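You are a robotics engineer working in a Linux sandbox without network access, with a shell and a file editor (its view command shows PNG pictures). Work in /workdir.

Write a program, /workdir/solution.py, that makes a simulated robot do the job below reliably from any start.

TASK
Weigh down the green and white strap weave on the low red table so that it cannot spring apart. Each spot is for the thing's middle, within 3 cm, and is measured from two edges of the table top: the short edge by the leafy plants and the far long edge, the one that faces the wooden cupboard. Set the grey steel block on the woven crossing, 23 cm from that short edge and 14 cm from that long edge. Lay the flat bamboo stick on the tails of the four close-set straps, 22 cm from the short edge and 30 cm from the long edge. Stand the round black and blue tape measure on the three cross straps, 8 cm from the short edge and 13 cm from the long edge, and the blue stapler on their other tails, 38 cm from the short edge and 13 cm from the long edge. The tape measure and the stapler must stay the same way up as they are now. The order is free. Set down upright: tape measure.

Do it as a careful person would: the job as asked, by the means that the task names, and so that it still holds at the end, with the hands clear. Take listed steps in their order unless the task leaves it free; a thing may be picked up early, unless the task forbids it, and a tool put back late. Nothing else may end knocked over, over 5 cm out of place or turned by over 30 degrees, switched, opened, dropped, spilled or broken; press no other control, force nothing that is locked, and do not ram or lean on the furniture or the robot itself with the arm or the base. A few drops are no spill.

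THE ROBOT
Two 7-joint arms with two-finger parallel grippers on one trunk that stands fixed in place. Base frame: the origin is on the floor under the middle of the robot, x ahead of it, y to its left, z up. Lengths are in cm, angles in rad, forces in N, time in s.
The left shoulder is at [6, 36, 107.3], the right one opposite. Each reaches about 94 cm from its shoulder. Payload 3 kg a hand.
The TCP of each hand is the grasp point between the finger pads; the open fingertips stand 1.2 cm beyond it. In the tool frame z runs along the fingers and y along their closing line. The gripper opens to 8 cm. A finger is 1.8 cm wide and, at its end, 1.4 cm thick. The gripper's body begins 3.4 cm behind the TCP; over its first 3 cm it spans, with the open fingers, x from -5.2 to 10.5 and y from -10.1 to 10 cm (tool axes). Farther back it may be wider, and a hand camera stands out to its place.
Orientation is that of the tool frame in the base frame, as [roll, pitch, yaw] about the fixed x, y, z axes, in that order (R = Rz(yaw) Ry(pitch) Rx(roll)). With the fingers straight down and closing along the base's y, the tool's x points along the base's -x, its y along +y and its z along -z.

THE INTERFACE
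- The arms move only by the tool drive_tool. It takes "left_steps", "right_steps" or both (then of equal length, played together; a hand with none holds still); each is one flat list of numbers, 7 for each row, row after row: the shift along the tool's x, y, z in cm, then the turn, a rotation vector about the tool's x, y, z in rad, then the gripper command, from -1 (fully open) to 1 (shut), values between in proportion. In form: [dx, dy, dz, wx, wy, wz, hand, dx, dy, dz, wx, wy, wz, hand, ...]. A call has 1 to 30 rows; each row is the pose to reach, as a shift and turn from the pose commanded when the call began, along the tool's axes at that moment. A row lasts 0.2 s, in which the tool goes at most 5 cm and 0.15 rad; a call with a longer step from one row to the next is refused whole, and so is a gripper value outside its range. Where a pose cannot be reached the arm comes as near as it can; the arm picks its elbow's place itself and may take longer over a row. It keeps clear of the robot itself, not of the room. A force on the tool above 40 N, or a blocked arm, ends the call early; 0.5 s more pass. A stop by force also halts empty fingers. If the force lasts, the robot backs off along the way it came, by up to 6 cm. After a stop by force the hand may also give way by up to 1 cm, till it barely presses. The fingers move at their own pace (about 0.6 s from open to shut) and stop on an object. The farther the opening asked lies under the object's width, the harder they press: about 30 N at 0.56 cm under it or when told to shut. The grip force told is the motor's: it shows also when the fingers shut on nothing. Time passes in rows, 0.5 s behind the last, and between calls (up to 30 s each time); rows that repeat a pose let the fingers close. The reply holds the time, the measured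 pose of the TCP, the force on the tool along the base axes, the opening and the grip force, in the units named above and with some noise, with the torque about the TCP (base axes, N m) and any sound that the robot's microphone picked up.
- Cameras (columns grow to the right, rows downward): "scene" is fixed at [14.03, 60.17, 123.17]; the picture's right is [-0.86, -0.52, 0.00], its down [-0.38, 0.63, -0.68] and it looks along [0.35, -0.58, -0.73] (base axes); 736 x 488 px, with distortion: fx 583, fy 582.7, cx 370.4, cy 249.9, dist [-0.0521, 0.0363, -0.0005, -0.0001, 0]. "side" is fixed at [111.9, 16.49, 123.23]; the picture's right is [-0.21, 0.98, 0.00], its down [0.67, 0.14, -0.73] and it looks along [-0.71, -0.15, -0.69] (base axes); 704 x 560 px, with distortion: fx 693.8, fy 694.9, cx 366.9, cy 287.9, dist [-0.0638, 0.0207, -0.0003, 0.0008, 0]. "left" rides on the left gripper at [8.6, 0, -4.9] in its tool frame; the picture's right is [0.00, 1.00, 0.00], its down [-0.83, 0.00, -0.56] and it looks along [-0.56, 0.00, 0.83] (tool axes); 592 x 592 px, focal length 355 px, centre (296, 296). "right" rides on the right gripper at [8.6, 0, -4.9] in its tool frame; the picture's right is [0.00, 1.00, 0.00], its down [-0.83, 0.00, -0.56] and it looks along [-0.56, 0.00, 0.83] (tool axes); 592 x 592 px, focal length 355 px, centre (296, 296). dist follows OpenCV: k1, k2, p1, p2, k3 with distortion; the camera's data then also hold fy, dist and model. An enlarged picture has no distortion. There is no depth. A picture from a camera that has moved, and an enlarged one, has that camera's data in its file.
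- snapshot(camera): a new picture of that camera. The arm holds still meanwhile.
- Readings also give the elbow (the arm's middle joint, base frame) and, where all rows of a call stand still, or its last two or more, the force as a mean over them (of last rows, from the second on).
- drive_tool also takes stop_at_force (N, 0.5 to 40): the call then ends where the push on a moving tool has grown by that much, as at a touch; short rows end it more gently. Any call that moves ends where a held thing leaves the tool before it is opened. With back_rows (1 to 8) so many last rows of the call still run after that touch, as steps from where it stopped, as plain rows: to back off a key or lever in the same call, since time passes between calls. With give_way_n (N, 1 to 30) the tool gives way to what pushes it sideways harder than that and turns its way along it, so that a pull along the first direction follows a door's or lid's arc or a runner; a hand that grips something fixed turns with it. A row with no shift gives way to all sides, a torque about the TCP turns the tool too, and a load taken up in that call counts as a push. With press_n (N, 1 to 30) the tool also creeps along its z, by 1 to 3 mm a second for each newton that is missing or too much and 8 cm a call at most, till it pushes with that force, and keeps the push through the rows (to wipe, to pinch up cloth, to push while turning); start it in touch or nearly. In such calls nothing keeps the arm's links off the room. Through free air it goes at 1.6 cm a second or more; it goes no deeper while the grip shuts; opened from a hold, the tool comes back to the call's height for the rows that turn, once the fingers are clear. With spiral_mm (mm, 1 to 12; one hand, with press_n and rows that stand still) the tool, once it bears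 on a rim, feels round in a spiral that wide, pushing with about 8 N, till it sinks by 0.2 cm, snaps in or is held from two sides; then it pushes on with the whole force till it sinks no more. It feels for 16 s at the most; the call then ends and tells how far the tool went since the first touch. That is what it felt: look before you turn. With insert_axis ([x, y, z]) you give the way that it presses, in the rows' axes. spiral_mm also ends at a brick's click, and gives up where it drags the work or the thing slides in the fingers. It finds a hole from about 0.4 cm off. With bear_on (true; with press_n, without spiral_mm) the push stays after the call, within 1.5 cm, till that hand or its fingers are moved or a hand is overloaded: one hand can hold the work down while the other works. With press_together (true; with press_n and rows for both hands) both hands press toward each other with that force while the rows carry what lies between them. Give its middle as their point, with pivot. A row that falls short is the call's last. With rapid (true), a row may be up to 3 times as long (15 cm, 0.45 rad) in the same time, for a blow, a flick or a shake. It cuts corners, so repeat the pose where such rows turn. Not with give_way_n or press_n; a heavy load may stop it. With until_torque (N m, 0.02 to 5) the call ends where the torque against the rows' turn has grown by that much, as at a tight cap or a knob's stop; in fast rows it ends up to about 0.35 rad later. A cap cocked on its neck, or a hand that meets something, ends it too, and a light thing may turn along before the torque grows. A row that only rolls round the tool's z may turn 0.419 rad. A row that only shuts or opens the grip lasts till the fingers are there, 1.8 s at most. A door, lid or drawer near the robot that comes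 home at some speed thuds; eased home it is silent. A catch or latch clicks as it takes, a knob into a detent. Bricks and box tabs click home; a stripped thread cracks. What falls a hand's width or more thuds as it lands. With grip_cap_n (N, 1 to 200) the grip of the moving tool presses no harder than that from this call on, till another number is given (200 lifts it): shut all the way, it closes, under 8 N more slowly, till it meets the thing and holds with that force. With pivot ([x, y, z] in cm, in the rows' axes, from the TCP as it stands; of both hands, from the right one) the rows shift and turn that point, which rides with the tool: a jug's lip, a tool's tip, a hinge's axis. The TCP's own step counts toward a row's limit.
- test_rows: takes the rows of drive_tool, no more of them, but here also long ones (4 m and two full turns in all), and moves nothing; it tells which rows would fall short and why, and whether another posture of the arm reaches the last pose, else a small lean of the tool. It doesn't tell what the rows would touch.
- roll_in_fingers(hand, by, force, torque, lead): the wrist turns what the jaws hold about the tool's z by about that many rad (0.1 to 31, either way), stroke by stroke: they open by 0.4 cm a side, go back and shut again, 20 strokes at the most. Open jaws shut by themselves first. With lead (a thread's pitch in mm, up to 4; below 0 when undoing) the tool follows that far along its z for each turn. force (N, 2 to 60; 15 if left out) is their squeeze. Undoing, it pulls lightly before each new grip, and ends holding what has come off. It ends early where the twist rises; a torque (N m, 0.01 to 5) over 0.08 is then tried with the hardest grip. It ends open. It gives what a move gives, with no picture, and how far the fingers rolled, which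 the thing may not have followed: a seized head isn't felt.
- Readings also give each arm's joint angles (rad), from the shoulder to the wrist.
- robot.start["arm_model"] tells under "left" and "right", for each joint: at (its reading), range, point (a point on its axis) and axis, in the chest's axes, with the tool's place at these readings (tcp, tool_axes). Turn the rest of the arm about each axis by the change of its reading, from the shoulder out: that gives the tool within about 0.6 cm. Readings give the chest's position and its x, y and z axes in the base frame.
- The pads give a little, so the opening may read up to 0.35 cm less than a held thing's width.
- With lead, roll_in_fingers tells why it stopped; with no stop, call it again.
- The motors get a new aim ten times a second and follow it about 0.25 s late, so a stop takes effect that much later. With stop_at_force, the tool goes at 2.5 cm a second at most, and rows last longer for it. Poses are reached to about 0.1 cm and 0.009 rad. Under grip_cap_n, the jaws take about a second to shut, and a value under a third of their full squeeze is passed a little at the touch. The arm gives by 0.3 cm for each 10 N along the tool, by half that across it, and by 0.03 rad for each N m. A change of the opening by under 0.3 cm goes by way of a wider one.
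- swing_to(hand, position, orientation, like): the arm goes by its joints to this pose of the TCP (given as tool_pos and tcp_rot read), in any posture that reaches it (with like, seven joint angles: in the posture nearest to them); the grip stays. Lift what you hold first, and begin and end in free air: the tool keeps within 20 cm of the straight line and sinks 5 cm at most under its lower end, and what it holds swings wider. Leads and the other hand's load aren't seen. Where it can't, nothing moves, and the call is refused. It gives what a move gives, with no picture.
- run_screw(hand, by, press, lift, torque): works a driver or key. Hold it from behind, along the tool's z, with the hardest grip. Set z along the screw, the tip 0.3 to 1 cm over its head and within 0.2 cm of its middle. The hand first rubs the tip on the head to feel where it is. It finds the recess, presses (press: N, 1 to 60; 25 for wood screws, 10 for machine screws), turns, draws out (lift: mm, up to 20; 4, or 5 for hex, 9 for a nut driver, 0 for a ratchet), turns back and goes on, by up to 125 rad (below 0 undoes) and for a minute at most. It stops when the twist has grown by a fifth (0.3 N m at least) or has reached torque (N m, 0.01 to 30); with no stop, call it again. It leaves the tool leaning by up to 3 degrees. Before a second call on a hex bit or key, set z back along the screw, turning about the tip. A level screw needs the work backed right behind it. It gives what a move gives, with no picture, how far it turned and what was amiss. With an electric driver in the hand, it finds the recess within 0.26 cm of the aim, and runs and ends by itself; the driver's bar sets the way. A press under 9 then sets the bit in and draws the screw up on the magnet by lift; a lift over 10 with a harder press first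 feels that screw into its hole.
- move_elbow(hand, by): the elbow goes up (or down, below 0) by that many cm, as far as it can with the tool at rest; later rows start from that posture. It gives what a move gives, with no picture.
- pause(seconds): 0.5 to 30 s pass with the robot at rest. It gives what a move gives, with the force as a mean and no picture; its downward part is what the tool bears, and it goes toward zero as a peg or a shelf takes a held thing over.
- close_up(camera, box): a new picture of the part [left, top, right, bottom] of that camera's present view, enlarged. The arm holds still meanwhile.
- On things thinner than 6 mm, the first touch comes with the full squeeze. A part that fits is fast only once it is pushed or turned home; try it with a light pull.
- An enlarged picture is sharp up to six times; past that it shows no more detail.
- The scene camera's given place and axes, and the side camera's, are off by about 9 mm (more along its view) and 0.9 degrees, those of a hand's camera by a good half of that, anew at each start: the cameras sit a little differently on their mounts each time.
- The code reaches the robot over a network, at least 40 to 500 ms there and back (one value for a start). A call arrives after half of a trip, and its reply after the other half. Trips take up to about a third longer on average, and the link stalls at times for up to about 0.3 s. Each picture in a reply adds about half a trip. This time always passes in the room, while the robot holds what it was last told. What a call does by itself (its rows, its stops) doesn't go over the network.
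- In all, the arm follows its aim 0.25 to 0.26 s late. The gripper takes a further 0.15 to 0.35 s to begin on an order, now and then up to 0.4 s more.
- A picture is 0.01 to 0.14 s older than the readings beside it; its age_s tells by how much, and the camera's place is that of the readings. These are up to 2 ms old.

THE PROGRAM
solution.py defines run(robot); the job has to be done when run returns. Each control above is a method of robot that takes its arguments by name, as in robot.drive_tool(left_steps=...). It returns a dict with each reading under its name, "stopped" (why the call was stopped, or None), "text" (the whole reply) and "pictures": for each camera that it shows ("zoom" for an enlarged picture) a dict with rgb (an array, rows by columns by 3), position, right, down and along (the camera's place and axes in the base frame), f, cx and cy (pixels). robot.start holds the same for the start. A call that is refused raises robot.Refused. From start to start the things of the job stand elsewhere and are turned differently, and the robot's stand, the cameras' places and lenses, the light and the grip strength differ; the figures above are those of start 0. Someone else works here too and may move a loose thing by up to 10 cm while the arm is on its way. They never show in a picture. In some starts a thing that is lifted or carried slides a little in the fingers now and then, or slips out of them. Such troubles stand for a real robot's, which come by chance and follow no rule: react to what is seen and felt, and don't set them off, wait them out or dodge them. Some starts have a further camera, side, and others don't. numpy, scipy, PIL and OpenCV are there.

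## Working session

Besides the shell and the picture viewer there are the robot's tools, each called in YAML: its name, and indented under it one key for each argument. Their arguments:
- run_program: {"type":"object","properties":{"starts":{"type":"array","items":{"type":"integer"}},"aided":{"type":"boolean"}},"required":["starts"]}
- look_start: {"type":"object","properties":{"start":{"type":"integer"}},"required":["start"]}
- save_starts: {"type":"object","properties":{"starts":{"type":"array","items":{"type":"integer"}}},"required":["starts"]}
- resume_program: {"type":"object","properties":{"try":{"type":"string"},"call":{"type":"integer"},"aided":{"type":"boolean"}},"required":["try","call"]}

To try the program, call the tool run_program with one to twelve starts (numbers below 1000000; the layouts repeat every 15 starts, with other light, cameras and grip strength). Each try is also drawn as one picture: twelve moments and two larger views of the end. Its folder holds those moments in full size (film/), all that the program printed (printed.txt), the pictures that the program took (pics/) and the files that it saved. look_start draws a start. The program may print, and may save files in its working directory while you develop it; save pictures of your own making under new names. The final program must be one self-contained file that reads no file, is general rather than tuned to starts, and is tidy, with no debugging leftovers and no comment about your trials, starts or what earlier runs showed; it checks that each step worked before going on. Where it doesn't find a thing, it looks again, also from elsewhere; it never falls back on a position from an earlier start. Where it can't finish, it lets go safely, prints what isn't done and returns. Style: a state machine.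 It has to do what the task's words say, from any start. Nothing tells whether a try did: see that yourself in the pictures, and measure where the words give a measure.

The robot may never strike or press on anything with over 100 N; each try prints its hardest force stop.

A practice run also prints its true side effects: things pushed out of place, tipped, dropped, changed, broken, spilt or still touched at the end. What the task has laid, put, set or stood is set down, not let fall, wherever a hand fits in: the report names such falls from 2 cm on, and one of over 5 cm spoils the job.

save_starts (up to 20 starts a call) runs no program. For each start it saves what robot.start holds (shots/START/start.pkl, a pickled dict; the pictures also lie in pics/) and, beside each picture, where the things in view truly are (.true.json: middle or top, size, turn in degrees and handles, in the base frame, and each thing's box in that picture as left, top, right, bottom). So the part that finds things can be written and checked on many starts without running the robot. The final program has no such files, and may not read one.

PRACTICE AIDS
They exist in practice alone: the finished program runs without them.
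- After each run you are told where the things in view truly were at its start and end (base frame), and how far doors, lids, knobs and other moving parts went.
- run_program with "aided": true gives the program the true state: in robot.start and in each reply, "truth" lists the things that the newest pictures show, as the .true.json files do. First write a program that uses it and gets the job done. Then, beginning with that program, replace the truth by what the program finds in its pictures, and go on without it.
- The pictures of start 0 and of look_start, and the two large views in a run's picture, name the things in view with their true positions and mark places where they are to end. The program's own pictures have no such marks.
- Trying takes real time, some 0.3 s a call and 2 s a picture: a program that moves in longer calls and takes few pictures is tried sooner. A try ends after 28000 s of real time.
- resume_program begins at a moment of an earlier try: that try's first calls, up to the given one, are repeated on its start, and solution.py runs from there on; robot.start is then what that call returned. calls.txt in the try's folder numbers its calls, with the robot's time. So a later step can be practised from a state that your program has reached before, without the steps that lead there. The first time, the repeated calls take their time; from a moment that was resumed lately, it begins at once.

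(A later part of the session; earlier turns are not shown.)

View /workdir/my/scene0.png

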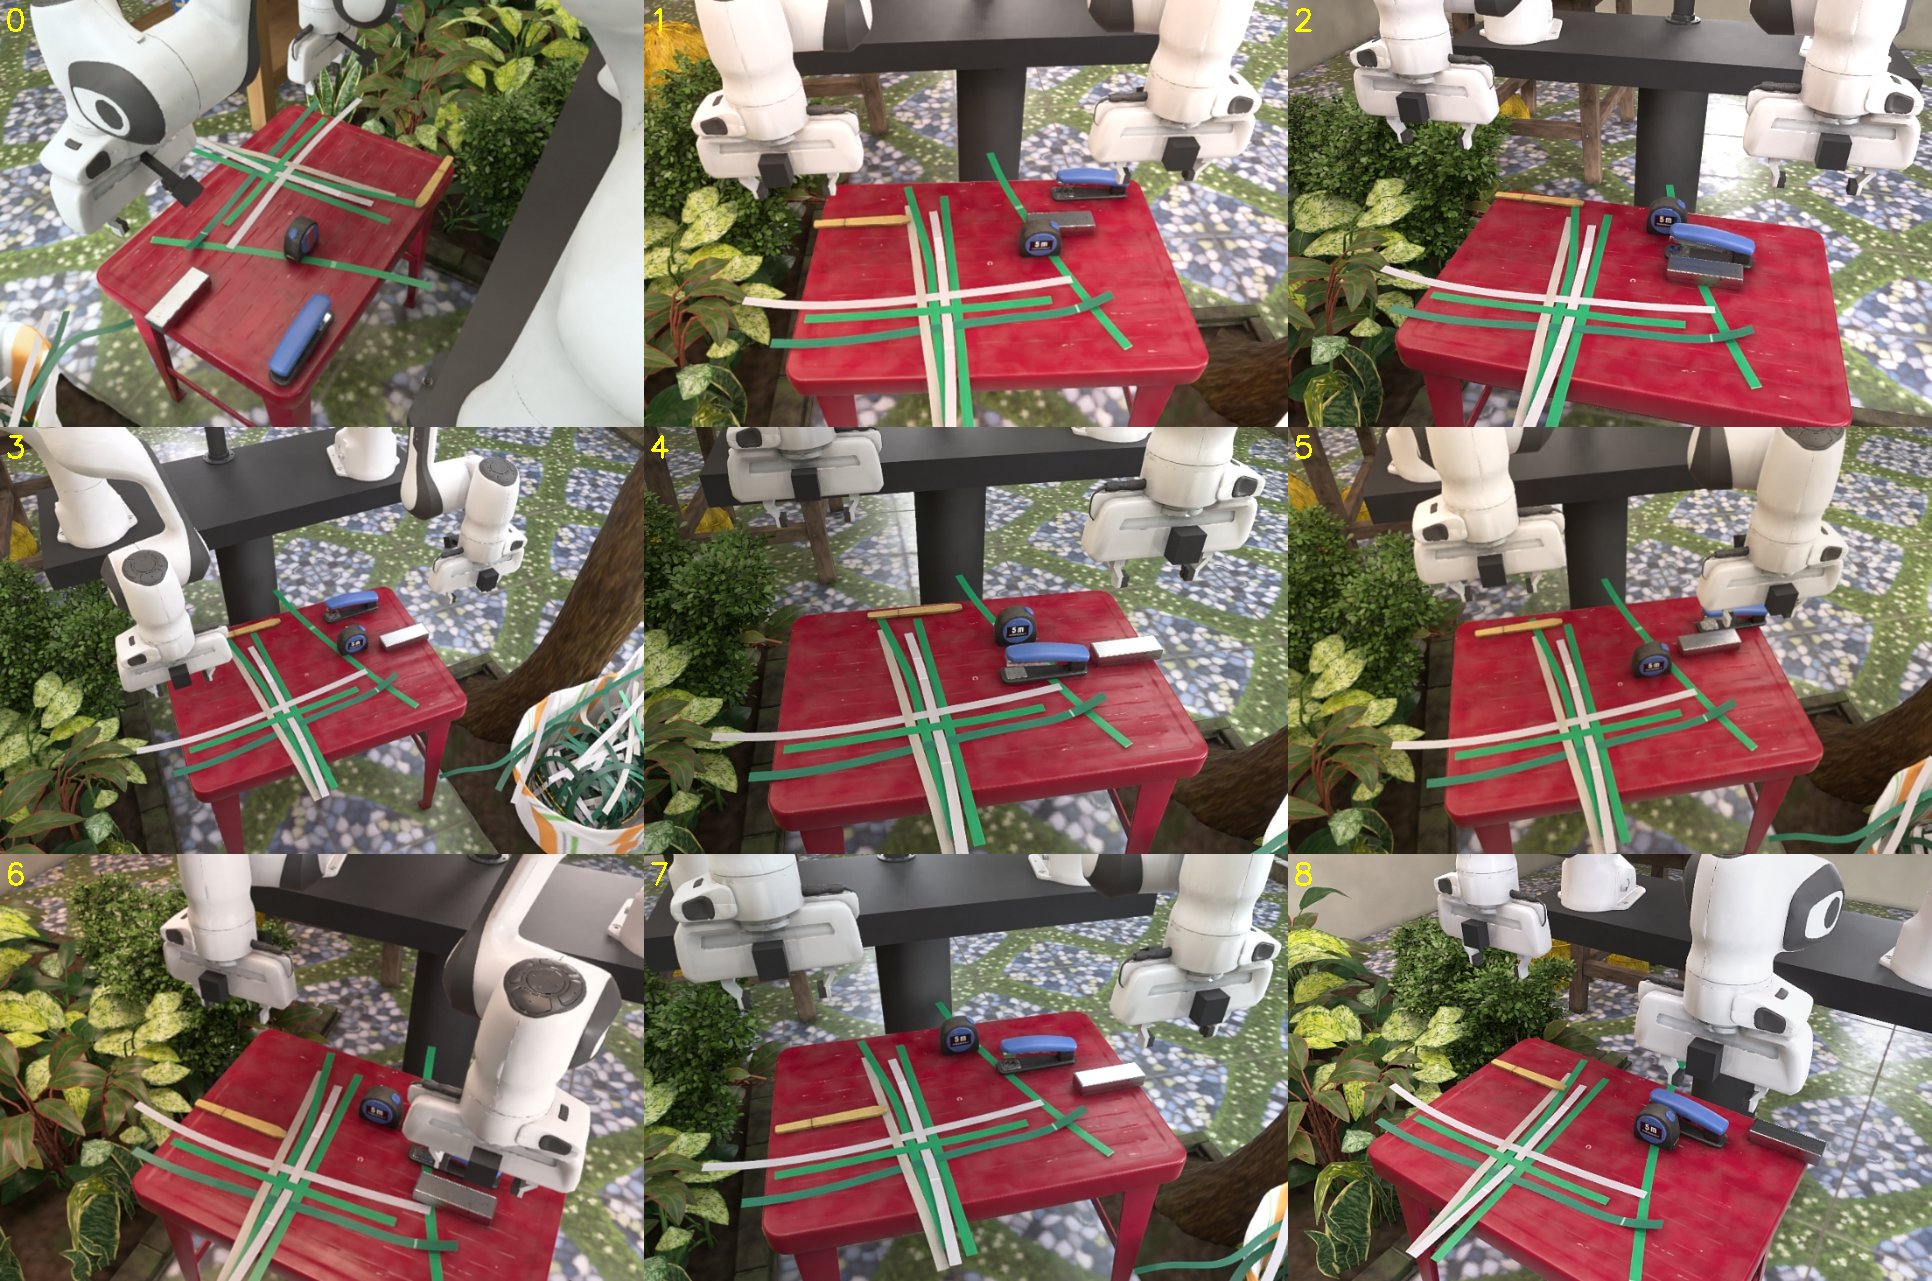

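View /workdir/my/scene1.png

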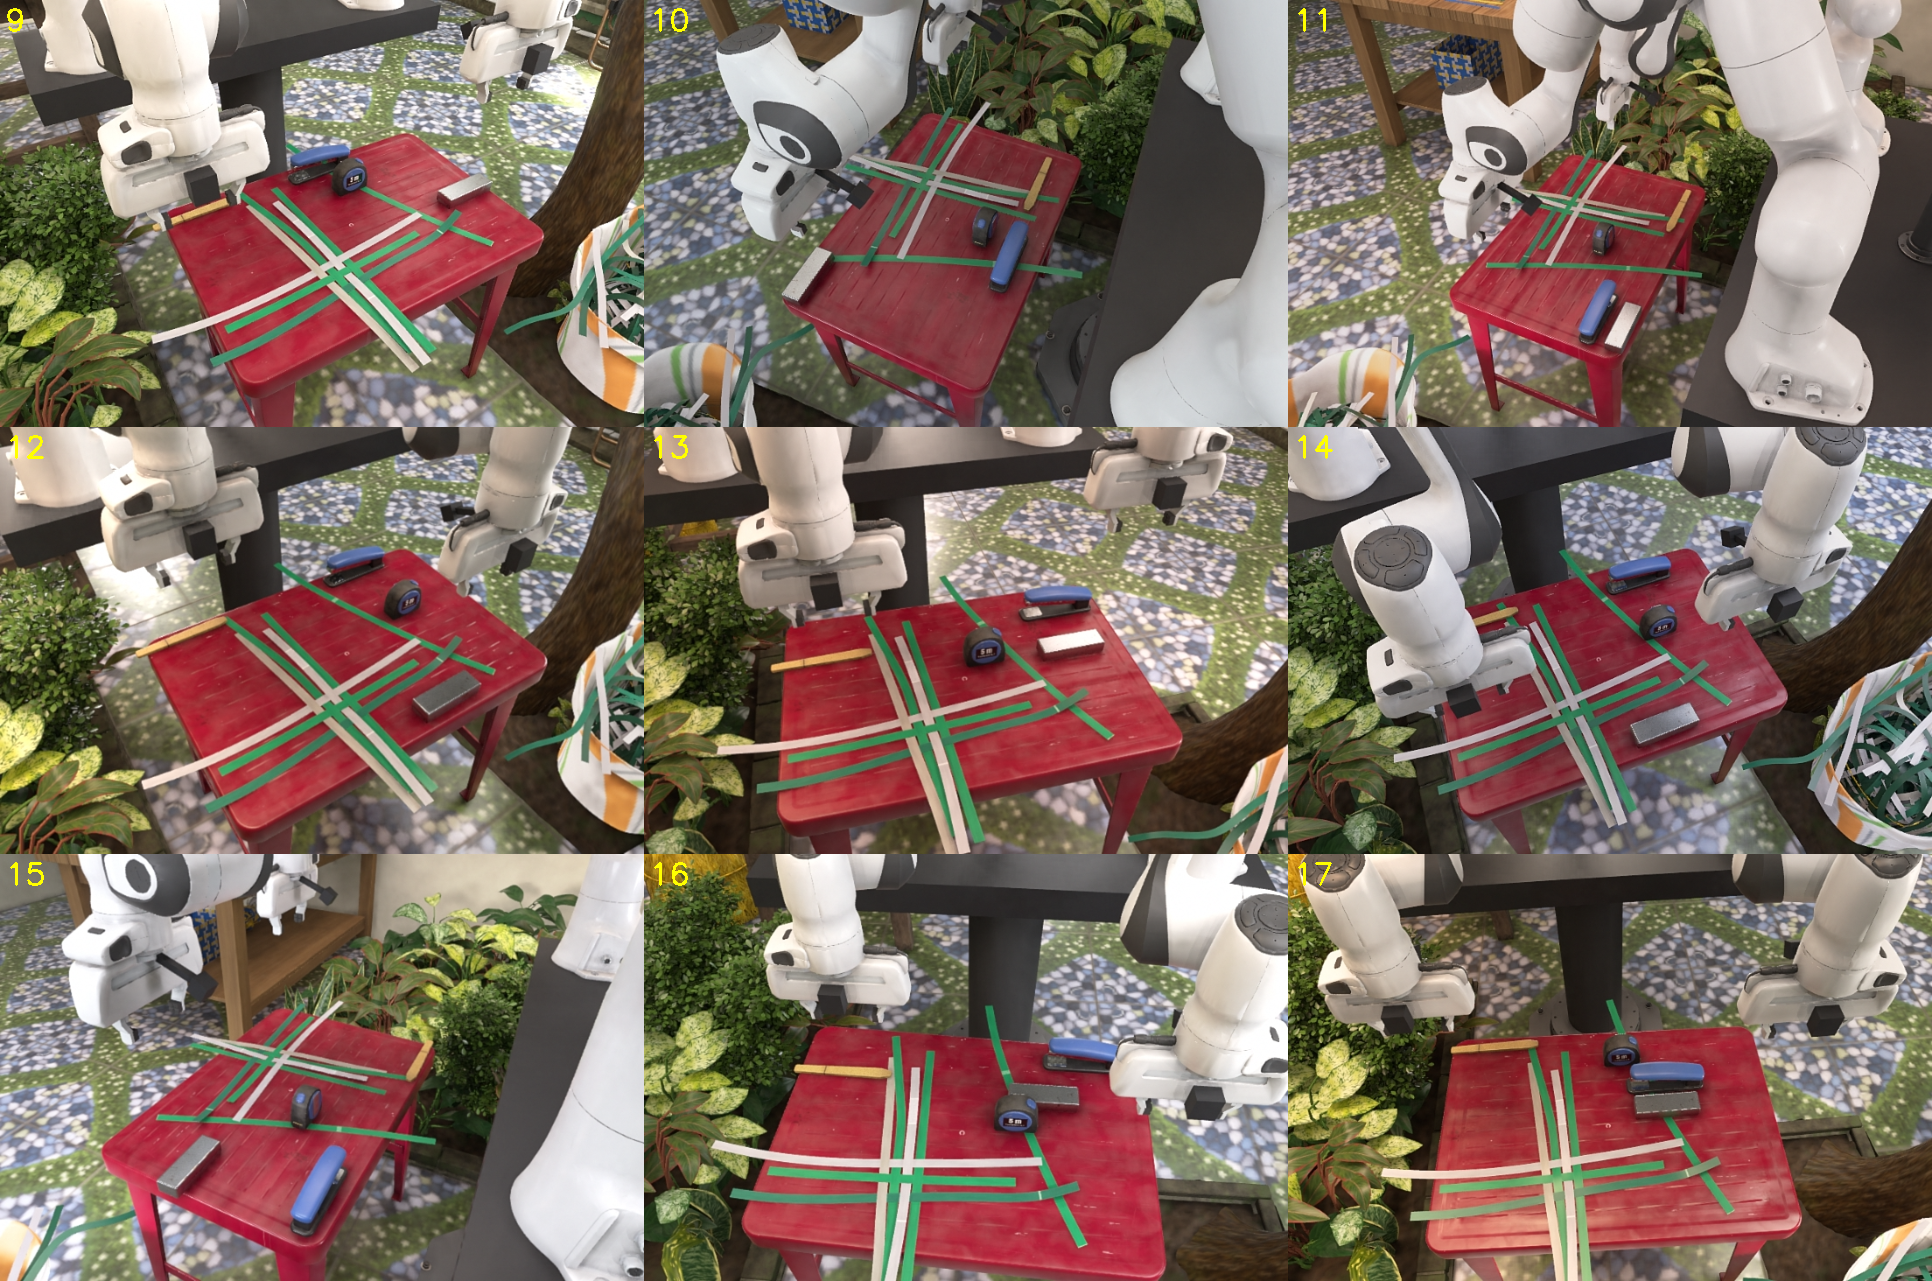

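```bash
cd /workdir; cat > lib0.py <<'E'
import numpy as np, pickle, time
from scipy.spatial.transform import Rotation as Rot
DOWN=np.diag([-1.,1.,-1.])
def ori(yaw,tilt=0.):
    return Rot.from_euler('z',yaw,degrees=True).as_matrix()@DOWN@Rot.from_euler('y',tilt,degrees=True).as_matrix()
class B:
    def __init__(s,robot):
        s.r=robot; s.last=robot.start; s.grip={'left':-1,'right':-1}; s.shots=[]
    def pose(s,h):
        return np.array(s.last[h+'_tool_pos']),Rot.from_euler('xyz',s.last[h+'_tcp_rot']).as_matrix()
    def rows(s,h,p,R,n=None,step=4.):
        p0,R0=s.pose(h); d=R0.T@(np.array(p)-p0); w=Rot.from_matrix(R0.T@R).as_rotvec()
        m=max(1,int(np.ceil(max(np.linalg.norm(d)/step,np.linalg.norm(w)/.14))))
        if n is None: return m
        return [float(v) for i in range(1,n+1) for v in [*(d*i/n),*(w*i/n),s.grip[h]]]
    def go(s,step=4.,kw={},**t):
        n=max(s.rows(h,*t[h],step=step) for h in t)
        s.last=s.r.drive_tool(**{h+'_steps':s.rows(h,*t[h],n) for h in t},**kw)
        for h in t:
            p,R=s.pose(h); print('go',h,np.round(t[h][0],1),'err',np.round(p-t[h][0],2),round(Rot.from_matrix(R.T@t[h][1]).magnitude(),3),s.last['stopped'],s.last[h+'_joint angles'],s.last[h+'_force'],list(s.last.get('pictures',{})))
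    def snap(s,c):
        s.last=s.r.snapshot(camera=c); s.shots.append((c,s.last)); return s.last
    def save(s): pickle.dump(s.shots,open('shots.pkl','wb'))
E
cat lib0.py > solution.py; cat >> solution.py <<'E'
def run(robot):
    b=B(robot)
    T={t['name']:t for t in robot.start['truth']} if isinstance(robot.start['truth'],list) else robot.start['truth']
    print(type(robot.start['truth']), list(T))
    b.go(left=([50,22,88],ori(0,20)),right=([50,-22,88],ori(0,20)))
    print(b.last['text'], b.last.keys())
    b.snap('left'); print(b.last['text'],b.last.keys()); b.snap('right')
    b.go(left=([50,22,88],ori(0,-20)),right=([50,-22,88],ori(0,-20)))
    b.snap('left'); b.snap('right')
    b.go(left=([50,22,80],ori(0,0)),right=([50,-25,80],ori(0,0)))
    b.go(left=([50,22,75],ori(-90,0)))
    print(robot.test_rows(left_steps=[0,0,10,0,0,0,-1, -60,0,10,0,0,0,-1]))
    b.snap('left')
    b.go(left=([45,18,66],ori(-90,0)))
    b.snap('left')
    b.go(left=([45,18,66],ori(0,0)))
    b.go(left=([40,20,66],ori(0,0)))
    b.snap('left')
    b.go(left=([45,18,66],ori(90,0)))
    b.snap('left')
    b.snap('side');b.snap('scene')
    b.save()
E
```

```text
(no output)
```

run_program:
  starts: [0]
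  aided: true

```text
start 0: the program crashed; ended at 2 s after 3 calls; force stops 0; side effects: none; picture: runs/002_start0/film.png
truly, at the start (base frame, cm): steel weight middle [59.6, 31.8, 53.2], turned 90.0 degrees; red table top top [55.0, 5.0, 52.0], turned 88.0 degrees; bamboo packing stick middle [34.3, -17.5, 52.4], turned 90.0 degrees; tape measure middle [48.5, 11.3, 55.4], turned 90.0 degrees; stapler middle [37.7, 28.0, 53.6], turned 90.0 degrees; far cross strap on the red table middle [61.8, -8.8, 52.2]; first long strap on the red table middle [62.6, -7.0, 52.1]; second long strap on the red table middle [58.7, -5.8, 52.1]; middle cross strap on the red table middle [64.8, -5.7, 52.1]; third long strap on the red table middle [64.2, -3.4, 52.6]; fourth long strap on the red table middle [61.1, -1.6, 52.1]; near cross strap on the red table middle [68.0, -2.9, 52.3]; stapler arm middle [37.7, 28.1, 56.1], turned to -0.0 degrees (shut 0.0, open 9.0); low table middle [55.0, 5.0, 26.0], turned 88.0 degrees; spare strap on the red table middle [49.5, 14.7, 52.1]
truly, at the end (base frame, cm): steel weight middle [59.6, 31.8, 53.2], turned 90.0 degrees; red table top top [55.0, 5.0, 52.0], turned 88.0 degrees; bamboo packing stick middle [34.3, -17.5, 52.4], turned 90.0 degrees; tape measure middle [48.5, 11.3, 55.4], turned 90.0 degrees; stapler middle [37.7, 28.0, 53.6], turned 90.0 degrees; stapler arm middle [37.7, 28.1, 56.1], turned to -0.0 degrees (shut 0.0, open 9.0); spare strap on the red table middle [49.5, 14.7, 52.1]; far cross strap on the red table middle [61.8, -8.8, 52.2]; second long strap on the red table middle [58.7, -5.8, 52.1]; first long strap on the red table middle [62.6, -7.0, 52.1]; middle cross strap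 on the red table middle [64.8, -5.7, 52.1]; third long strap on the red table middle [64.2, -3.4, 52.6]; fourth long strap on the red table middle [61.1, -1.6, 52.1]; low table middle [55.0, 5.0, 26.0], turned 88.0 degrees; near cross strap on the red table middle [68.0, -2.9, 52.3]
truly, parts that move: stapler arm turns from 0 (shut) to 9 (open) degrees: -0 at the start, -0 to -0 on the way, -0 at the end
88] err [ 0.13  0.07 -0.17] 0.004 None [0.258, 0.23, 0.021, 2.274, 0.108, 0.972, 0.204] [-0.5, 0.1, -1.4] []
time_s: 1.9
left_tool_pos: [49.91, 21.78, 88.0]
left_tcp_rot: [-3.141, -0.347, -3.138]
left_force: [-0.2, -0.1, -1.1]
left_wrist_torque: [-0.05, 0.02, -0.01]
left_finger_gap: 8.03
left_grasp_force: 0.1
left_joint angles: [0.225, 0.223, 0.058, 2.279, 0.101, 0.976, 0.216]
left_elbow: [20.7, 32.4, 136.43]
right_tool_pos: [50.13, -21.93, 87.83]
right_tcp_rot: [3.141, -0.345, 3.142]
right_force: [-0.5, 0.1, -1.4]
right_wrist_torque: [-0.01, 0.03, 0.04]
right_finger_gap: 8.02
right_grasp_force: 0.1
right_joint angles: [0.258, 0.23, 0.021, 2.274, 0.108, 0.972, 0.204]
right_elbow: [20.94, -31.78, 136.11]
left joints allow a turn about the tool's z of: [4.538, -1.92]
right joints allow a turn about the tool's z of: [1.92, -4.538]
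chest position: [0.02, 0.01, 107.31]
chest axes: [[1.0, 0.0, -0.0002], [0.0, 1.0, -0.0001], [0.0002, 0.0001, 1.0]] dict_keys(['stopped', 'text', 'time_s', 'left_tool_pos', 'left_tcp_rot', 'left_force', 'left_wrist_torque', 'left_finger_gap', 'left_grasp_force', 'left_joint angles', 'left_elbow', 'right_tool_pos', 'right_tcp_rot', 'right_force', 'right_wrist_torque', 'right_finger_gap', 'right_grasp_force', 'right_joint angles', 'right_elbow', "left joints allow a turn about the tool's z of", "right joints allow a turn about the tool's z of", 'chest position', 'chest axes', 'truth', 'pictures'])
taken dict_keys(['stopped', 'text', 'taken', 'truth', 'pictures'])
Traceback (most recent call last):
  File "solution.py", line 31, in run
    b.go(left=([50,22,88],ori(0,-20)),right=([50,-22,88],ori(0,-20)))
    ~~~~^^^^^^^^^^^^^^^^^^^^^^^^^^^^^^^^^^^^^^^^^^^^^^^^^^^^^^^^^^^^^
  File "solution.py", line 17, in go
    n=max(s.rows(h,*t[h],step=step) for h in t)
  File "solution.py", line 17, in <genexpr>
    n=max(s.rows(h,*t[h],step=step) for h in t)
          ~~~~~~^^^^^^^^^^^^^^^^^^^
  File "solution.py", line 12, in rows
    p0,R0=s.pose(h); d=R0.T@(np.array(p)-p0); w=Rot.from_matrix(R0.T@R).as_rotvec()
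          ~~~~~~^^^
  File "solution.py", line 10, in pose
    return np.array(s.last[h+'_tool_pos']),Rot.from_euler('xyz',s.last[h+'_tcp_rot']).as_matrix()
                    ~~~~~~^^^^^^^^^^^^^^^
KeyError: 'left_tool_pos'
```

```bash
cd /workdir; sed -i "s/s.last=s.r.snapshot(camera=c); s.shots.append((c,s.last)); return s.last/r=s.r.snapshot(camera=c); s.shots.append((c,r,s.last)); return r/" lib0.py solution.py; sed -i "s/print(b.last\['text'\], b.last.keys())//; s/print(b.last\['text'\],b.last.keys()); //" solution.py
```

```text
(no output)
```

run_program:
  starts: [0]
  aided: true

```text
start 0: the program ran to its end; ended at 17 s after 19 calls; force stops 0; side effects: none; picture: runs/003_start0/film.png
truly, at the start (base frame, cm): steel weight middle [59.6, 31.8, 53.2], turned 90.0 degrees; red table top top [55.0, 5.0, 52.0], turned 88.0 degrees; bamboo packing stick middle [34.3, -17.5, 52.4], turned 90.0 degrees; tape measure middle [48.5, 11.3, 55.4], turned 90.0 degrees; stapler middle [37.7, 28.0, 53.6], turned 90.0 degrees; far cross strap on the red table middle [61.8, -8.8, 52.2]; first long strap on the red table middle [62.6, -7.0, 52.1]; second long strap on the red table middle [58.7, -5.8, 52.1]; middle cross strap on the red table middle [64.8, -5.7, 52.1]; third long strap on the red table middle [64.2, -3.4, 52.6]; fourth long strap on the red table middle [61.1, -1.6, 52.1]; near cross strap on the red table middle [68.0, -2.9, 52.3]; stapler arm middle [37.7, 28.1, 56.1], turned to -0.0 degrees (shut 0.0, open 9.0); low table middle [55.0, 5.0, 26.0], turned 88.0 degrees; spare strap on the red table middle [49.5, 14.7, 52.1]
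truly, at the end (base frame, cm): steel weight middle [59.6, 31.8, 53.2], turned 90.0 degrees; red table top top [55.0, 5.0, 52.0], turned 88.0 degrees; bamboo packing stick middle [34.3, -17.5, 52.4], turned 90.0 degrees; tape measure middle [48.5, 11.3, 55.4], turned 90.0 degrees; stapler middle [37.7, 28.0, 53.6], turned 90.0 degrees; spare strap on the red table middle [49.5, 14.7, 52.1]; stapler arm middle [37.7, 28.1, 56.1], turned to -0.0 degrees (shut 0.0, open 9.0); low table middle [55.0, 5.0, 26.0], turned 88.0 degrees; fourth long strap on the red table middle [61.1, -1.6, 52.1]; second long strap on the red table middle [58.7, -5.8, 52.1]; third long strap on the red table middle [64.2, -3.4, 52.6]; first long strap on the red table middle [62.6, -7.0, 52.1]; middle cross strap on the red table middle [64.8, -5.7, 52.1]; near cross strap on the red table middle [68.0, -2.9, 52.3]; far cross strap on the red table middle [61.8, -8.8, 52.2]
truly, parts that move: stapler arm turns from 0 (shut) to 9 (open) degrees: -0 at the start, -0 to -0 on the way, -0 at the end
.0, 'tilt': 1, 'foot_top_z': [52.0, 58.8]}, {'name': 'stapler', 'centre': [37.7, 28.0, 53.6], 'size': [15.0, 3.8, 3.2], 'yaw': 90.0, 'tilt': 0, 'foot_top_z': [52.0, 55.2]}, {'name': 'stapler arm', 'centre': [37.7, 28.1, 56.1], 'handles': [[37.7, 24.0, 57.6]], 'moves': 'turns', 'axis': [1.0, 0.0, 0.0], 'pivot': [37.7, 33.9, 54.4], 'now': -0.0, 'shut_open': [0.0, 9.0]}, {'name': 'spare strap on the red table', 'centre': [49.5, 14.7, 52.1], 'corners': [[24.5, 8.3, 52.4], [24.7, 6.9, 52.4], [74.0, 23.2, 52.3], [73.4, 24.6, 52.3]], 'top_z': 52.4}, {'name': 'low table', 'centre': [55.0, 5.0, 26.0], 'size': [63.0, 44.0, 52.0], 'yaw': 88.0, 'tilt': 0, 'foot_top_z': [0.0, 52.0]}, {'name': 'far cross strap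 on the red table', 'centre': [61.8, -8.8, 52.2], 'corners': [[59.2, 18.0, 52.2], [60.7, -35.6, 52.7], [62.1, -35.8, 52.7], [60.7, 18.1, 52.2]], 'top_z': 52.7}, {'name': 'second long strap on the red table', 'centre': [58.7, -5.8, 52.1], 'corners': [[34.1, -9.1, 52.0], [34.4, -10.6, 52.0], [83.4, -4.1, 52.3], [83.3, -2.6, 52.2]], 'top_z': 52.3}, {'name': 'fourth long strap on the red table', 'centre': [61.1, -1.6, 52.1], 'corners': [[37.4, -1.9, 52.1], [37.5, -3.4, 52.1], [84.8, -1.4, 51.9], [84.8, 0.1, 51.9]], 'top_z': 52.3}, {'name': 'first long strap on the red table', 'centre': [62.6, -7.0, 52.1], 'corners': [[39.5, -8.8, 52.0], [39.7, -10.3, 52.0], [85.7, -5.3, 51.5], [85.6, -3.8, 51.5]], 'top_z': 52.4}, {'name': 'third long strap on the red table', 'centre': [64.2, -3.4, 52.6], 'corners': [[42.2, -4.1, 52.6], [42.4, -5.6, 52.6], [86.2, -3.8, 52.8], [86.2, -2.3, 52.8]], 'top_z': 52.8}, {'name': 'middle cross strap on the red table', 'centre': [64.8, -5.7, 52.1], 'corners': [[63.4, 13.9, 52.3], [64.4, -25.3, 52.1], [65.9, -25.3, 52.1], [64.8, 13.9, 52.3]], 'top_z': 52.3}, {'name': 'near cross strap on the red table', 'centre': [68.0, -2.9, 52.3], 'corners': [[64.2, 23.2, 54.1], [69.1, -29.5, 52.9], [70.6, -29.5, 52.9], [65.7, 23.5, 54.1]], 'top_z': 54.1}], 'pictures': {}}
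go left [45 18 66] err [-0.12 -0.02 -0.12] 0.003 None [0.255, 0.749, 0.026, 2.379, -0.815, 0.021, -0.483] [-1.1, -0.6, 0.3] []
go left [45 18 66] err [0.07 0.04 0.17] 0.004 None [0.41, 0.724, 0.003, 2.447, -0.072, -0.03, 0.487] [-0.4, 0.0, 0.0] []
go left [40 20 66] err [-0.11 -0.04 -0.03] 0.007 None [0.452, 0.71, -0.021, 2.599, -0.061, -0.175, 0.496] [0.0, 0.1, 0.0] []
go left [45 18 66] err [ 0.21  0.11 -0.04] 0.009 None [0.579, 0.742, -0.021, 2.389, 0.691, 0.024, 1.445] [0.5, 0.7, -0.2] []
```

```bash
cd /workdir; ls -R runs/003_start0 | head -70; cut -c1-500 runs/003_start0/printed.txt; cat runs/003_start0/calls.txt | cut -c1-200; python3 -c "
import cv2,glob,numpy as np
fs=sorted(glob.glob('runs/003_start0/pics/*left.png')+glob.glob('runs/003_start0/pics/*right.png'));print(fs)
ims=[cv2.imread(f) for f in fs if '000_' not in f]
while len(ims)%3: ims.append(ims[0]*0)
cv2.imwrite('my/a.png',np.vstack([np.hstack(ims[i:i+3]) for i in range(0,len(ims),3)]))"
```

```text
runs/003_start0:
calls.txt
film
film.png
pics
printed.txt
shots.pkl
solution.py

runs/003_start0/film:
00_0s.png
01_0s.png
02_5s.png
03_5s.png
04_5s.png
05_13s.png
06_13s.png
07_17s.png
08_17s.png
09_17s.png
10_17s.png
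11_17s.png

runs/003_start0/pics:
000_left.json
000_left.png
000_right.json
000_right.png
000_scene.json
000_scene.png
000_side.json
000_side.png
002_left.json
002_left.png
003_right.json
003_right.png
005_left.json
005_left.png
006_right.json
006_right.png
011_left.json
011_left.png
013_left.json
013_left.png
017_left.json
017_left.png
019_left.json
019_left.png
020_side.json
020_side.png
021_scene.json
021_scene.png
<class 'list'> ['steel weight', 'red table top', 'bamboo packing stick', 'tape measure', 'stapler', 'far cross strap on the red table', 'first long strap on the red table', 'second long strap on the red table', 'middle cross strap on the red table', 'third long strap on the red table', 'fourth long strap on the red table', 'near cross strap on the red table', 'stapler arm', 'low table', 'spare strap on the red table']
go left [50 22 88] err [ 0.   -0.24 -0.1 ] 0.007 None [0.227, 0.225, 0.058, 2.278, 0.098, 0.97, 0.22] [0.1, -0.1, -1.1] []
go right [ 50 -22  88] err [ 0.14  0.08 -0.2 ] 0.005 None [0.257, 0.229, 0.023, 2.276, 0.108, 0.97, 0.202] [-0.4, 0.0, -1.5] []
go left [50 22 88] err [0.01 0.23 0.08] 0.006 None [0.353, 0.077, -0.154, 2.672, -0.777, 0.079, 0.963] [0.5, -0.3, -0.2] []
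go right [ 50 -22  88] err [-0.09 -0.09  0.21] 0.006 None [0.38, 0.072, -0.175, 2.674, -0.773, 0.087, 0.97] [0.2, 0.3, -0.4] []
go left [50 22 80] err [ 0.09 -0.01 -0.1 ] 0.005 None [0.117, 0.33, 0.162, 2.503, -0.157, 0.319, 0.419] [-0.8, -0.1, 0.7] []
go right [ 50 -25  80] err [ 0.02  0.08 -0.06] 0.006 None [0.091, 0.312, 0.131, 2.536, -0.124, 0.297, 0.328] [0.1, 0.2, 1.2] []
go left [50 22 75] err [-0.09 -0.02  0.16] 0.007 None [-0.12, 0.506, 0.319, 2.44, -0.644, 0.262, -0.78] [1.2, 1.0, -1.1] []
{'stopped': None, 'text': 'left hand would fall short: row 2 (row 2: the arm would meet the other arm; short by 28.0 cm and 0.0 rad; no clear posture reaches the last pose from here)', 'left hand would fall short': 'row 2 (row 2: the arm would meet the other arm; short by 28.0 cm and 0.0 rad; no clear posture reaches the last pose from here)', 'truth': [{'name': 'steel weight', 'centre': [59.6, 31.8, 53.2], 'size': [12.0, 4.0, 2.5], 'yaw': 90.0, 'tilt': 0, 'foot_top_z': [52.0, 54.5]}, {'name': '
go left [45 18 66] err [-0.12 -0.02 -0.12] 0.003 None [0.255, 0.749, 0.026, 2.379, -0.815, 0.021, -0.483] [-1.1, -0.6, 0.3] []
go left [45 18 66] err [0.07 0.04 0.17] 0.004 None [0.41, 0.724, 0.003, 2.447, -0.072, -0.03, 0.487] [-0.4, 0.0, 0.0] []
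go left [40 20 66] err [-0.11 -0.04 -0.03] 0.007 None [0.452, 0.71, -0.021, 2.599, -0.061, -0.175, 0.496] [0.0, 0.1, 0.0] []
go left [45 18 66] err [ 0.21  0.11 -0.04] 0.009 None [0.579, 0.742, -0.021, 2.389, 0.691, 0.024, 1.445] [0.5, 0.7, -0.2] []
1 1.9 s drive_tool
2 2.0 s snapshot
3 2.1 s snapshot
4 4.0 s drive_tool
5 4.0 s snapshot
6 4.2 s snapshot
7 5.4 s drive_tool
8 8.4 s drive_tool
9 8.5 s test_rows
10 8.6 s snapshot
11 9.8 s drive_tool
12 9.9 s snapshot
13 12.9 s drive_tool
14 13.9 s drive_tool
15 14.0 s snapshot
16 17.0 s drive_tool
17 17.1 s snapshot
18 17.2 s snapshot
19 17.4 s snapshot
['runs/003_start0/pics/000_left.png', 'runs/003_start0/pics/000_right.png', 'runs/003_start0/pics/002_left.png', 'runs/003_start0/pics/003_right.png', 'runs/003_start0/pics/005_left.png', 'runs/003_start0/pics/006_right.png', 'runs/003_start0/pics/011_left.png', 'runs/003_start0/pics/013_left.png', 'runs/003_start0/pics/017_left.png', 'runs/003_start0/pics/019_left.png']
```

View /workdir/my/a.png

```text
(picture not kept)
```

```bash
cd /workdir; cat lib0.py > solution.py; cat >> solution.py <<'E'
def proj(p,X):
    d=np.array(X)-p['position']; z=d@p['along']
    return np.array([p['cx']+p['f']*(d@p['right'])/z,p['cy']+p['f']*(d@p['down'])/z]),z
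def run(robot):
    b=B(robot)
    T={t['name']:t for t in robot.start['truth']}
    def zoom(cam,pic,X,r):
        uv,z=proj(pic,X); h=pic['f']*r/z
        r=robot.close_up(camera=cam,box=[int(uv[0]-h),int(uv[1]-h),int(uv[0]+h),int(uv[1]+h)]); b.shots.append(('zoom',r,b.last))
        print({k:v for k,v in r['pictures']['zoom'].items() if k!='rgb'},r['pictures']['zoom']['rgb'].shape)
    b.go(left=([40,35,90],ori(0,20)),right=([40,-30,90],ori(0,20)))
    for n,r in (('tape measure',6),('stapler',9),('steel weight',8),('bamboo packing stick',10)):
        zoom('side',robot.start['pictures']['side'],np.array(T[n]['centre'])+[0,0,1],r)
    b.go(left=([50,25,75],ori(0,0)))
    b.go(left=([55,20,66],ori(0,0)))
    b.go(left=([55,20,66],ori(90,0)))
    b.go(left=([58,20,66],ori(170,0)))
    p=b.snap('left')['pictures']['left']
    b.go(left=([58,22,64],ori(170,-25)))
    p=b.snap('left')['pictures']['left']
    zoom('left',p,[37.7,28,55],9)
    zoom('left',p,[48.5,11.3,55.4],5)
    b.grip['left']=0; b.go(left=([58,22,70],ori(170,0))); robot.pause(seconds=1); b.snap('left')
    b.grip['left']=1; b.go(left=([58,22,75],ori(170,0))); robot.pause(seconds=1); b.snap('left')
    b.save()
E
```

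```text
(no output)
```

run_program:
  starts: [0]
  aided: true

```text
start 0: the program crashed; ended at 13 s after 14 calls; force stops 0; side effects: none; picture: runs/004_start0/film.png
truly, at the start (base frame, cm): steel weight middle [59.6, 31.8, 53.2], turned 90.0 degrees; red table top top [55.0, 5.0, 52.0], turned 88.0 degrees; bamboo packing stick middle [34.3, -17.5, 52.4], turned 90.0 degrees; tape measure middle [48.5, 11.3, 55.4], turned 90.0 degrees; stapler middle [37.7, 28.0, 53.6], turned 90.0 degrees; far cross strap on the red table middle [61.8, -8.8, 52.2]; first long strap on the red table middle [62.6, -7.0, 52.1]; second long strap on the red table middle [58.7, -5.8, 52.1]; middle cross strap on the red table middle [64.8, -5.7, 52.1]; third long strap on the red table middle [64.2, -3.4, 52.6]; fourth long strap on the red table middle [61.1, -1.6, 52.1]; near cross strap on the red table middle [68.0, -2.9, 52.3]; stapler arm middle [37.7, 28.1, 56.1], turned to -0.0 degrees (shut 0.0, open 9.0); low table middle [55.0, 5.0, 26.0], turned 88.0 degrees; spare strap on the red table middle [49.5, 14.7, 52.1]
truly, at the end (base frame, cm): steel weight middle [59.6, 31.8, 53.2], turned 90.0 degrees; red table top top [55.0, 5.0, 52.0], turned 88.0 degrees; bamboo packing stick middle [34.3, -17.5, 52.4], turned 90.0 degrees; tape measure middle [48.5, 11.3, 55.4], turned 90.0 degrees; stapler middle [37.7, 28.0, 53.6], turned 90.0 degrees; spare strap on the red table middle [49.5, 14.7, 52.1]; low table middle [55.0, 5.0, 26.0], turned 88.0 degrees; stapler arm middle [37.7, 28.1, 56.1], turned to -0.0 degrees (shut 0.0, open 9.0); fourth long strap on the red table middle [61.1, -1.6, 52.1]; third long strap on the red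 table middle [64.2, -3.4, 52.6]; near cross strap on the red table middle [68.0, -2.9, 52.3]; second long strap on the red table middle [58.7, -5.8, 52.1]; middle cross strap on the red table middle [64.8, -5.7, 52.1]; first long strap on the red table middle [62.6, -7.0, 52.1]; far cross strap on the red table middle [61.8, -8.8, 52.2]
truly, parts that move: stapler arm turns from 0 (shut) to 9 (open) degrees: -0 at the start, -0 to -0 on the way, -0 at the end
': array([-0.7119, -0.1503, -0.686 ]), 'f': 4291.7, 'cx': -20.6, 'cy': 36.5, 'age_s': 0.122} (563, 704, 3)
{'position': array([111.9 ,  16.49, 123.23]), 'right': array([-0.2066,  0.9784,  0.    ]), 'down': array([ 0.6712,  0.1417, -0.7276]), 'along': array([-0.7119, -0.1503, -0.686 ]), 'f': 3055.2, 'cx': -479.1, 'cy': 229.9, 'age_s': 0.119} (563, 704, 3)
{'position': array([111.9 ,  16.49, 123.23]), 'right': array([-0.2066,  0.9784,  0.    ]), 'down': array([ 0.6712,  0.1417, -0.7276]), 'along': array([-0.7119, -0.1503, -0.686 ]), 'f': 2834.4, 'cx': -542.6, 'cy': -319.8, 'age_s': 0.102} (563, 704, 3)
{'position': array([111.9 ,  16.49, 123.23]), 'right': array([-0.2066,  0.9784,  0.    ]), 'down': array([ 0.6712,  0.1417, -0.7276]), 'along': array([-0.7119, -0.1503, -0.686 ]), 'f': 3040.9, 'cx': 840.2, 'cy': 456.9, 'age_s': 0.098} (563, 704, 3)
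go left [50 25 75] err [-0.14 -0.04 -0.27] 0.006 None [0.253, 0.468, -0.005, 2.496, -0.005, 0.182, 0.251] [-0.6, -0.5, -0.1] []
go left [55 20 66] err [0.03 0.24 0.12] 0.007 None [0.311, 0.799, 0.002, 2.176, 0.009, 0.171, 0.302] [-0.7, -0.3, 0.5] []
go left [55 20 66] err [-0.04 -0.1   0.08] 0.009 None [0.595, 0.827, -0.178, 2.143, 0.649, 0.211, 1.41] [-1.1, 0.1, 0.2] []
go left [58 20 66] err [-0.66 -0.11  0.02] 0.343 None [1.306, 1.276, -0.908, 1.974, 1.529, 0.855, 2.072] [1.0, 0.4, 0.6] []
go left [58 22 64] err [-0.66 -2.09  2.02] 0.556 None [1.306, 1.276, -0.906, 1.976, 1.527, 0.853, 2.07] [0.8, 0.4, 0.3] []
{'position': array([64.84, 15.68, 70.96]), 'right': array([-4.954e-01, -8.687e-01, -2.000e-04]), 'down': array([-0.7198,  0.4103,  0.5599]), 'along': array([-0.4864,  0.2776, -0.8285]), 'f': 982.7, 'cx': 207.5, 'cy': -218.5, 'age_s': 0.128} (592, 592, 3)
Traceback (most recent call last):
  File "solution.py", line 45, in run
    zoom('left',p,[48.5,11.3,55.4],5)
    ~~~~^^^^^^^^^^^^^^^^^^^^^^^^^^^^^
  File "solution.py", line 32, in zoom
    r=robot.close_up(camera=cam,box=[int(uv[0]-h),int(uv[1]-h),int(uv[0]+h),int(uv[1]+h)]); b.shots.append(('zoom',r,b.last))
Refused: 602 is not a number from 0 to 592
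```

```bash
cd /workdir; cat > mont.py <<'E'
import cv2,sys,numpy as np
def mont(ims,out,cols=3,w=None,h=None):
    w=w or max(i.shape[1] for i in ims); h=h or max(i.shape[0] for i in ims)
    o=[]
    for i in ims:
        s=min(w/i.shape[1],h/i.shape[0]); 
        if s<1: i=cv2.resize(i,None,fx=s,fy=s,interpolation=cv2.INTER_AREA)
        c=np.zeros((h,w,3),np.uint8); c[:i.shape[0],:i.shape[1]]=i[:h,:w]; o.append(c)
    while len(o)%cols: o.append(o[0]*0)
    cv2.imwrite(out,np.vstack([np.hstack(o[i:i+cols]) for i in range(0,len(o),cols)]))
if __name__=='__main__':
    mont([cv2.imread(f) for f in sys.argv[4:]],sys.argv[1],int(sys.argv[2]),int(sys.argv[3]) or None,int(sys.argv[3]) or None)
E
ls runs/004_start0/pics/*.png; python3 mont.py my/a.png 3 600 $(ls runs/004_start0/pics/*.png | grep -v 000_ | grep -v 012_)
```

```text
runs/004_start0/pics/000_left.png
runs/004_start0/pics/000_right.png
runs/004_start0/pics/000_scene.png
runs/004_start0/pics/000_side.png
runs/004_start0/pics/002_zoom.png
runs/004_start0/pics/003_zoom.png
runs/004_start0/pics/004_zoom.png
runs/004_start0/pics/005_zoom.png
runs/004_start0/pics/012_left.png
runs/004_start0/pics/014_left.png
runs/004_start0/pics/015_zoom.png
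```

View /workdir/my/a.png

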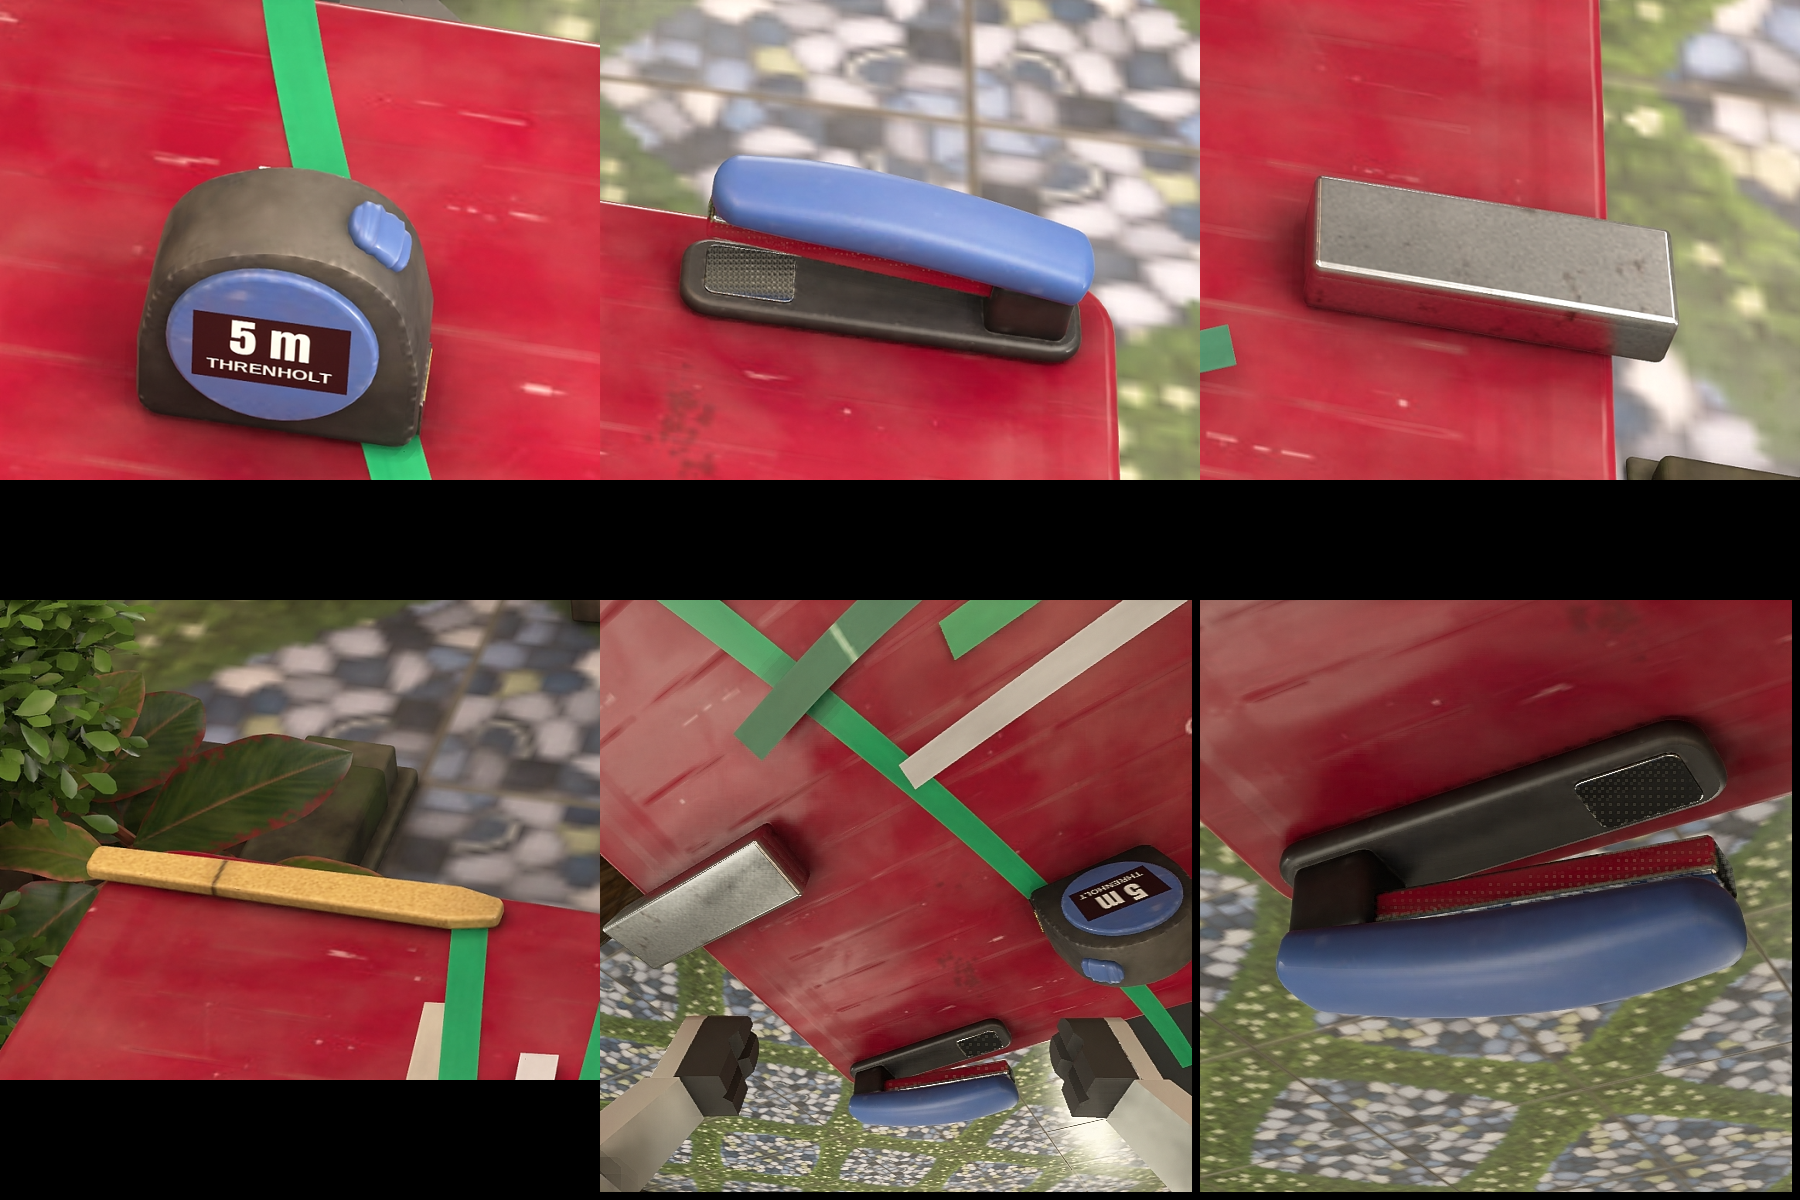

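```bash
cd /workdir; cat lib0.py > solution.py; cat >> solution.py <<'E'
def run(robot):
    b=B(robot)
    T={t['name']:t for t in robot.start['truth']}
    for h in ('left','right'): b.shots.append((h,robot.start,robot.start))
    b.go(left=([50,20,88],ori(0,20)),right=([50,-20,88],ori(0,20)))
    for h in ('left','right'): T.update({t['name']:t for t in b.snap(h)['truth']})
    b.go(left=([52,24,86],ori(-90,15)),right=([52,-24,86],ori(90,15)))
    b.snap('left'); b.snap('right')
    b.go(left=([38,38,90],ori(-90,0)))
    for n in ('bamboo packing stick','tape measure'):
        c=T[n]['centre']; b.go(right=([c[0],c[1],70],ori(90,0)));b.go(right=([c[0],c[1],63],ori(90,0))); b.snap('right');b.go(right=([c[0],c[1],70],ori(90,0)))
    b.go(right=([38,-38,90],ori(90,0)))
    for n in ('stapler','steel weight'):
        c=T[n]['centre']; b.go(left=([c[0],c[1],70],ori(-90,0)));b.go(left=([c[0],c[1],63],ori(-90,0))); b.snap('left');b.go(left=([c[0],c[1],70],ori(-90,0)))
    b.save()
E
```

```text
(no output)
```

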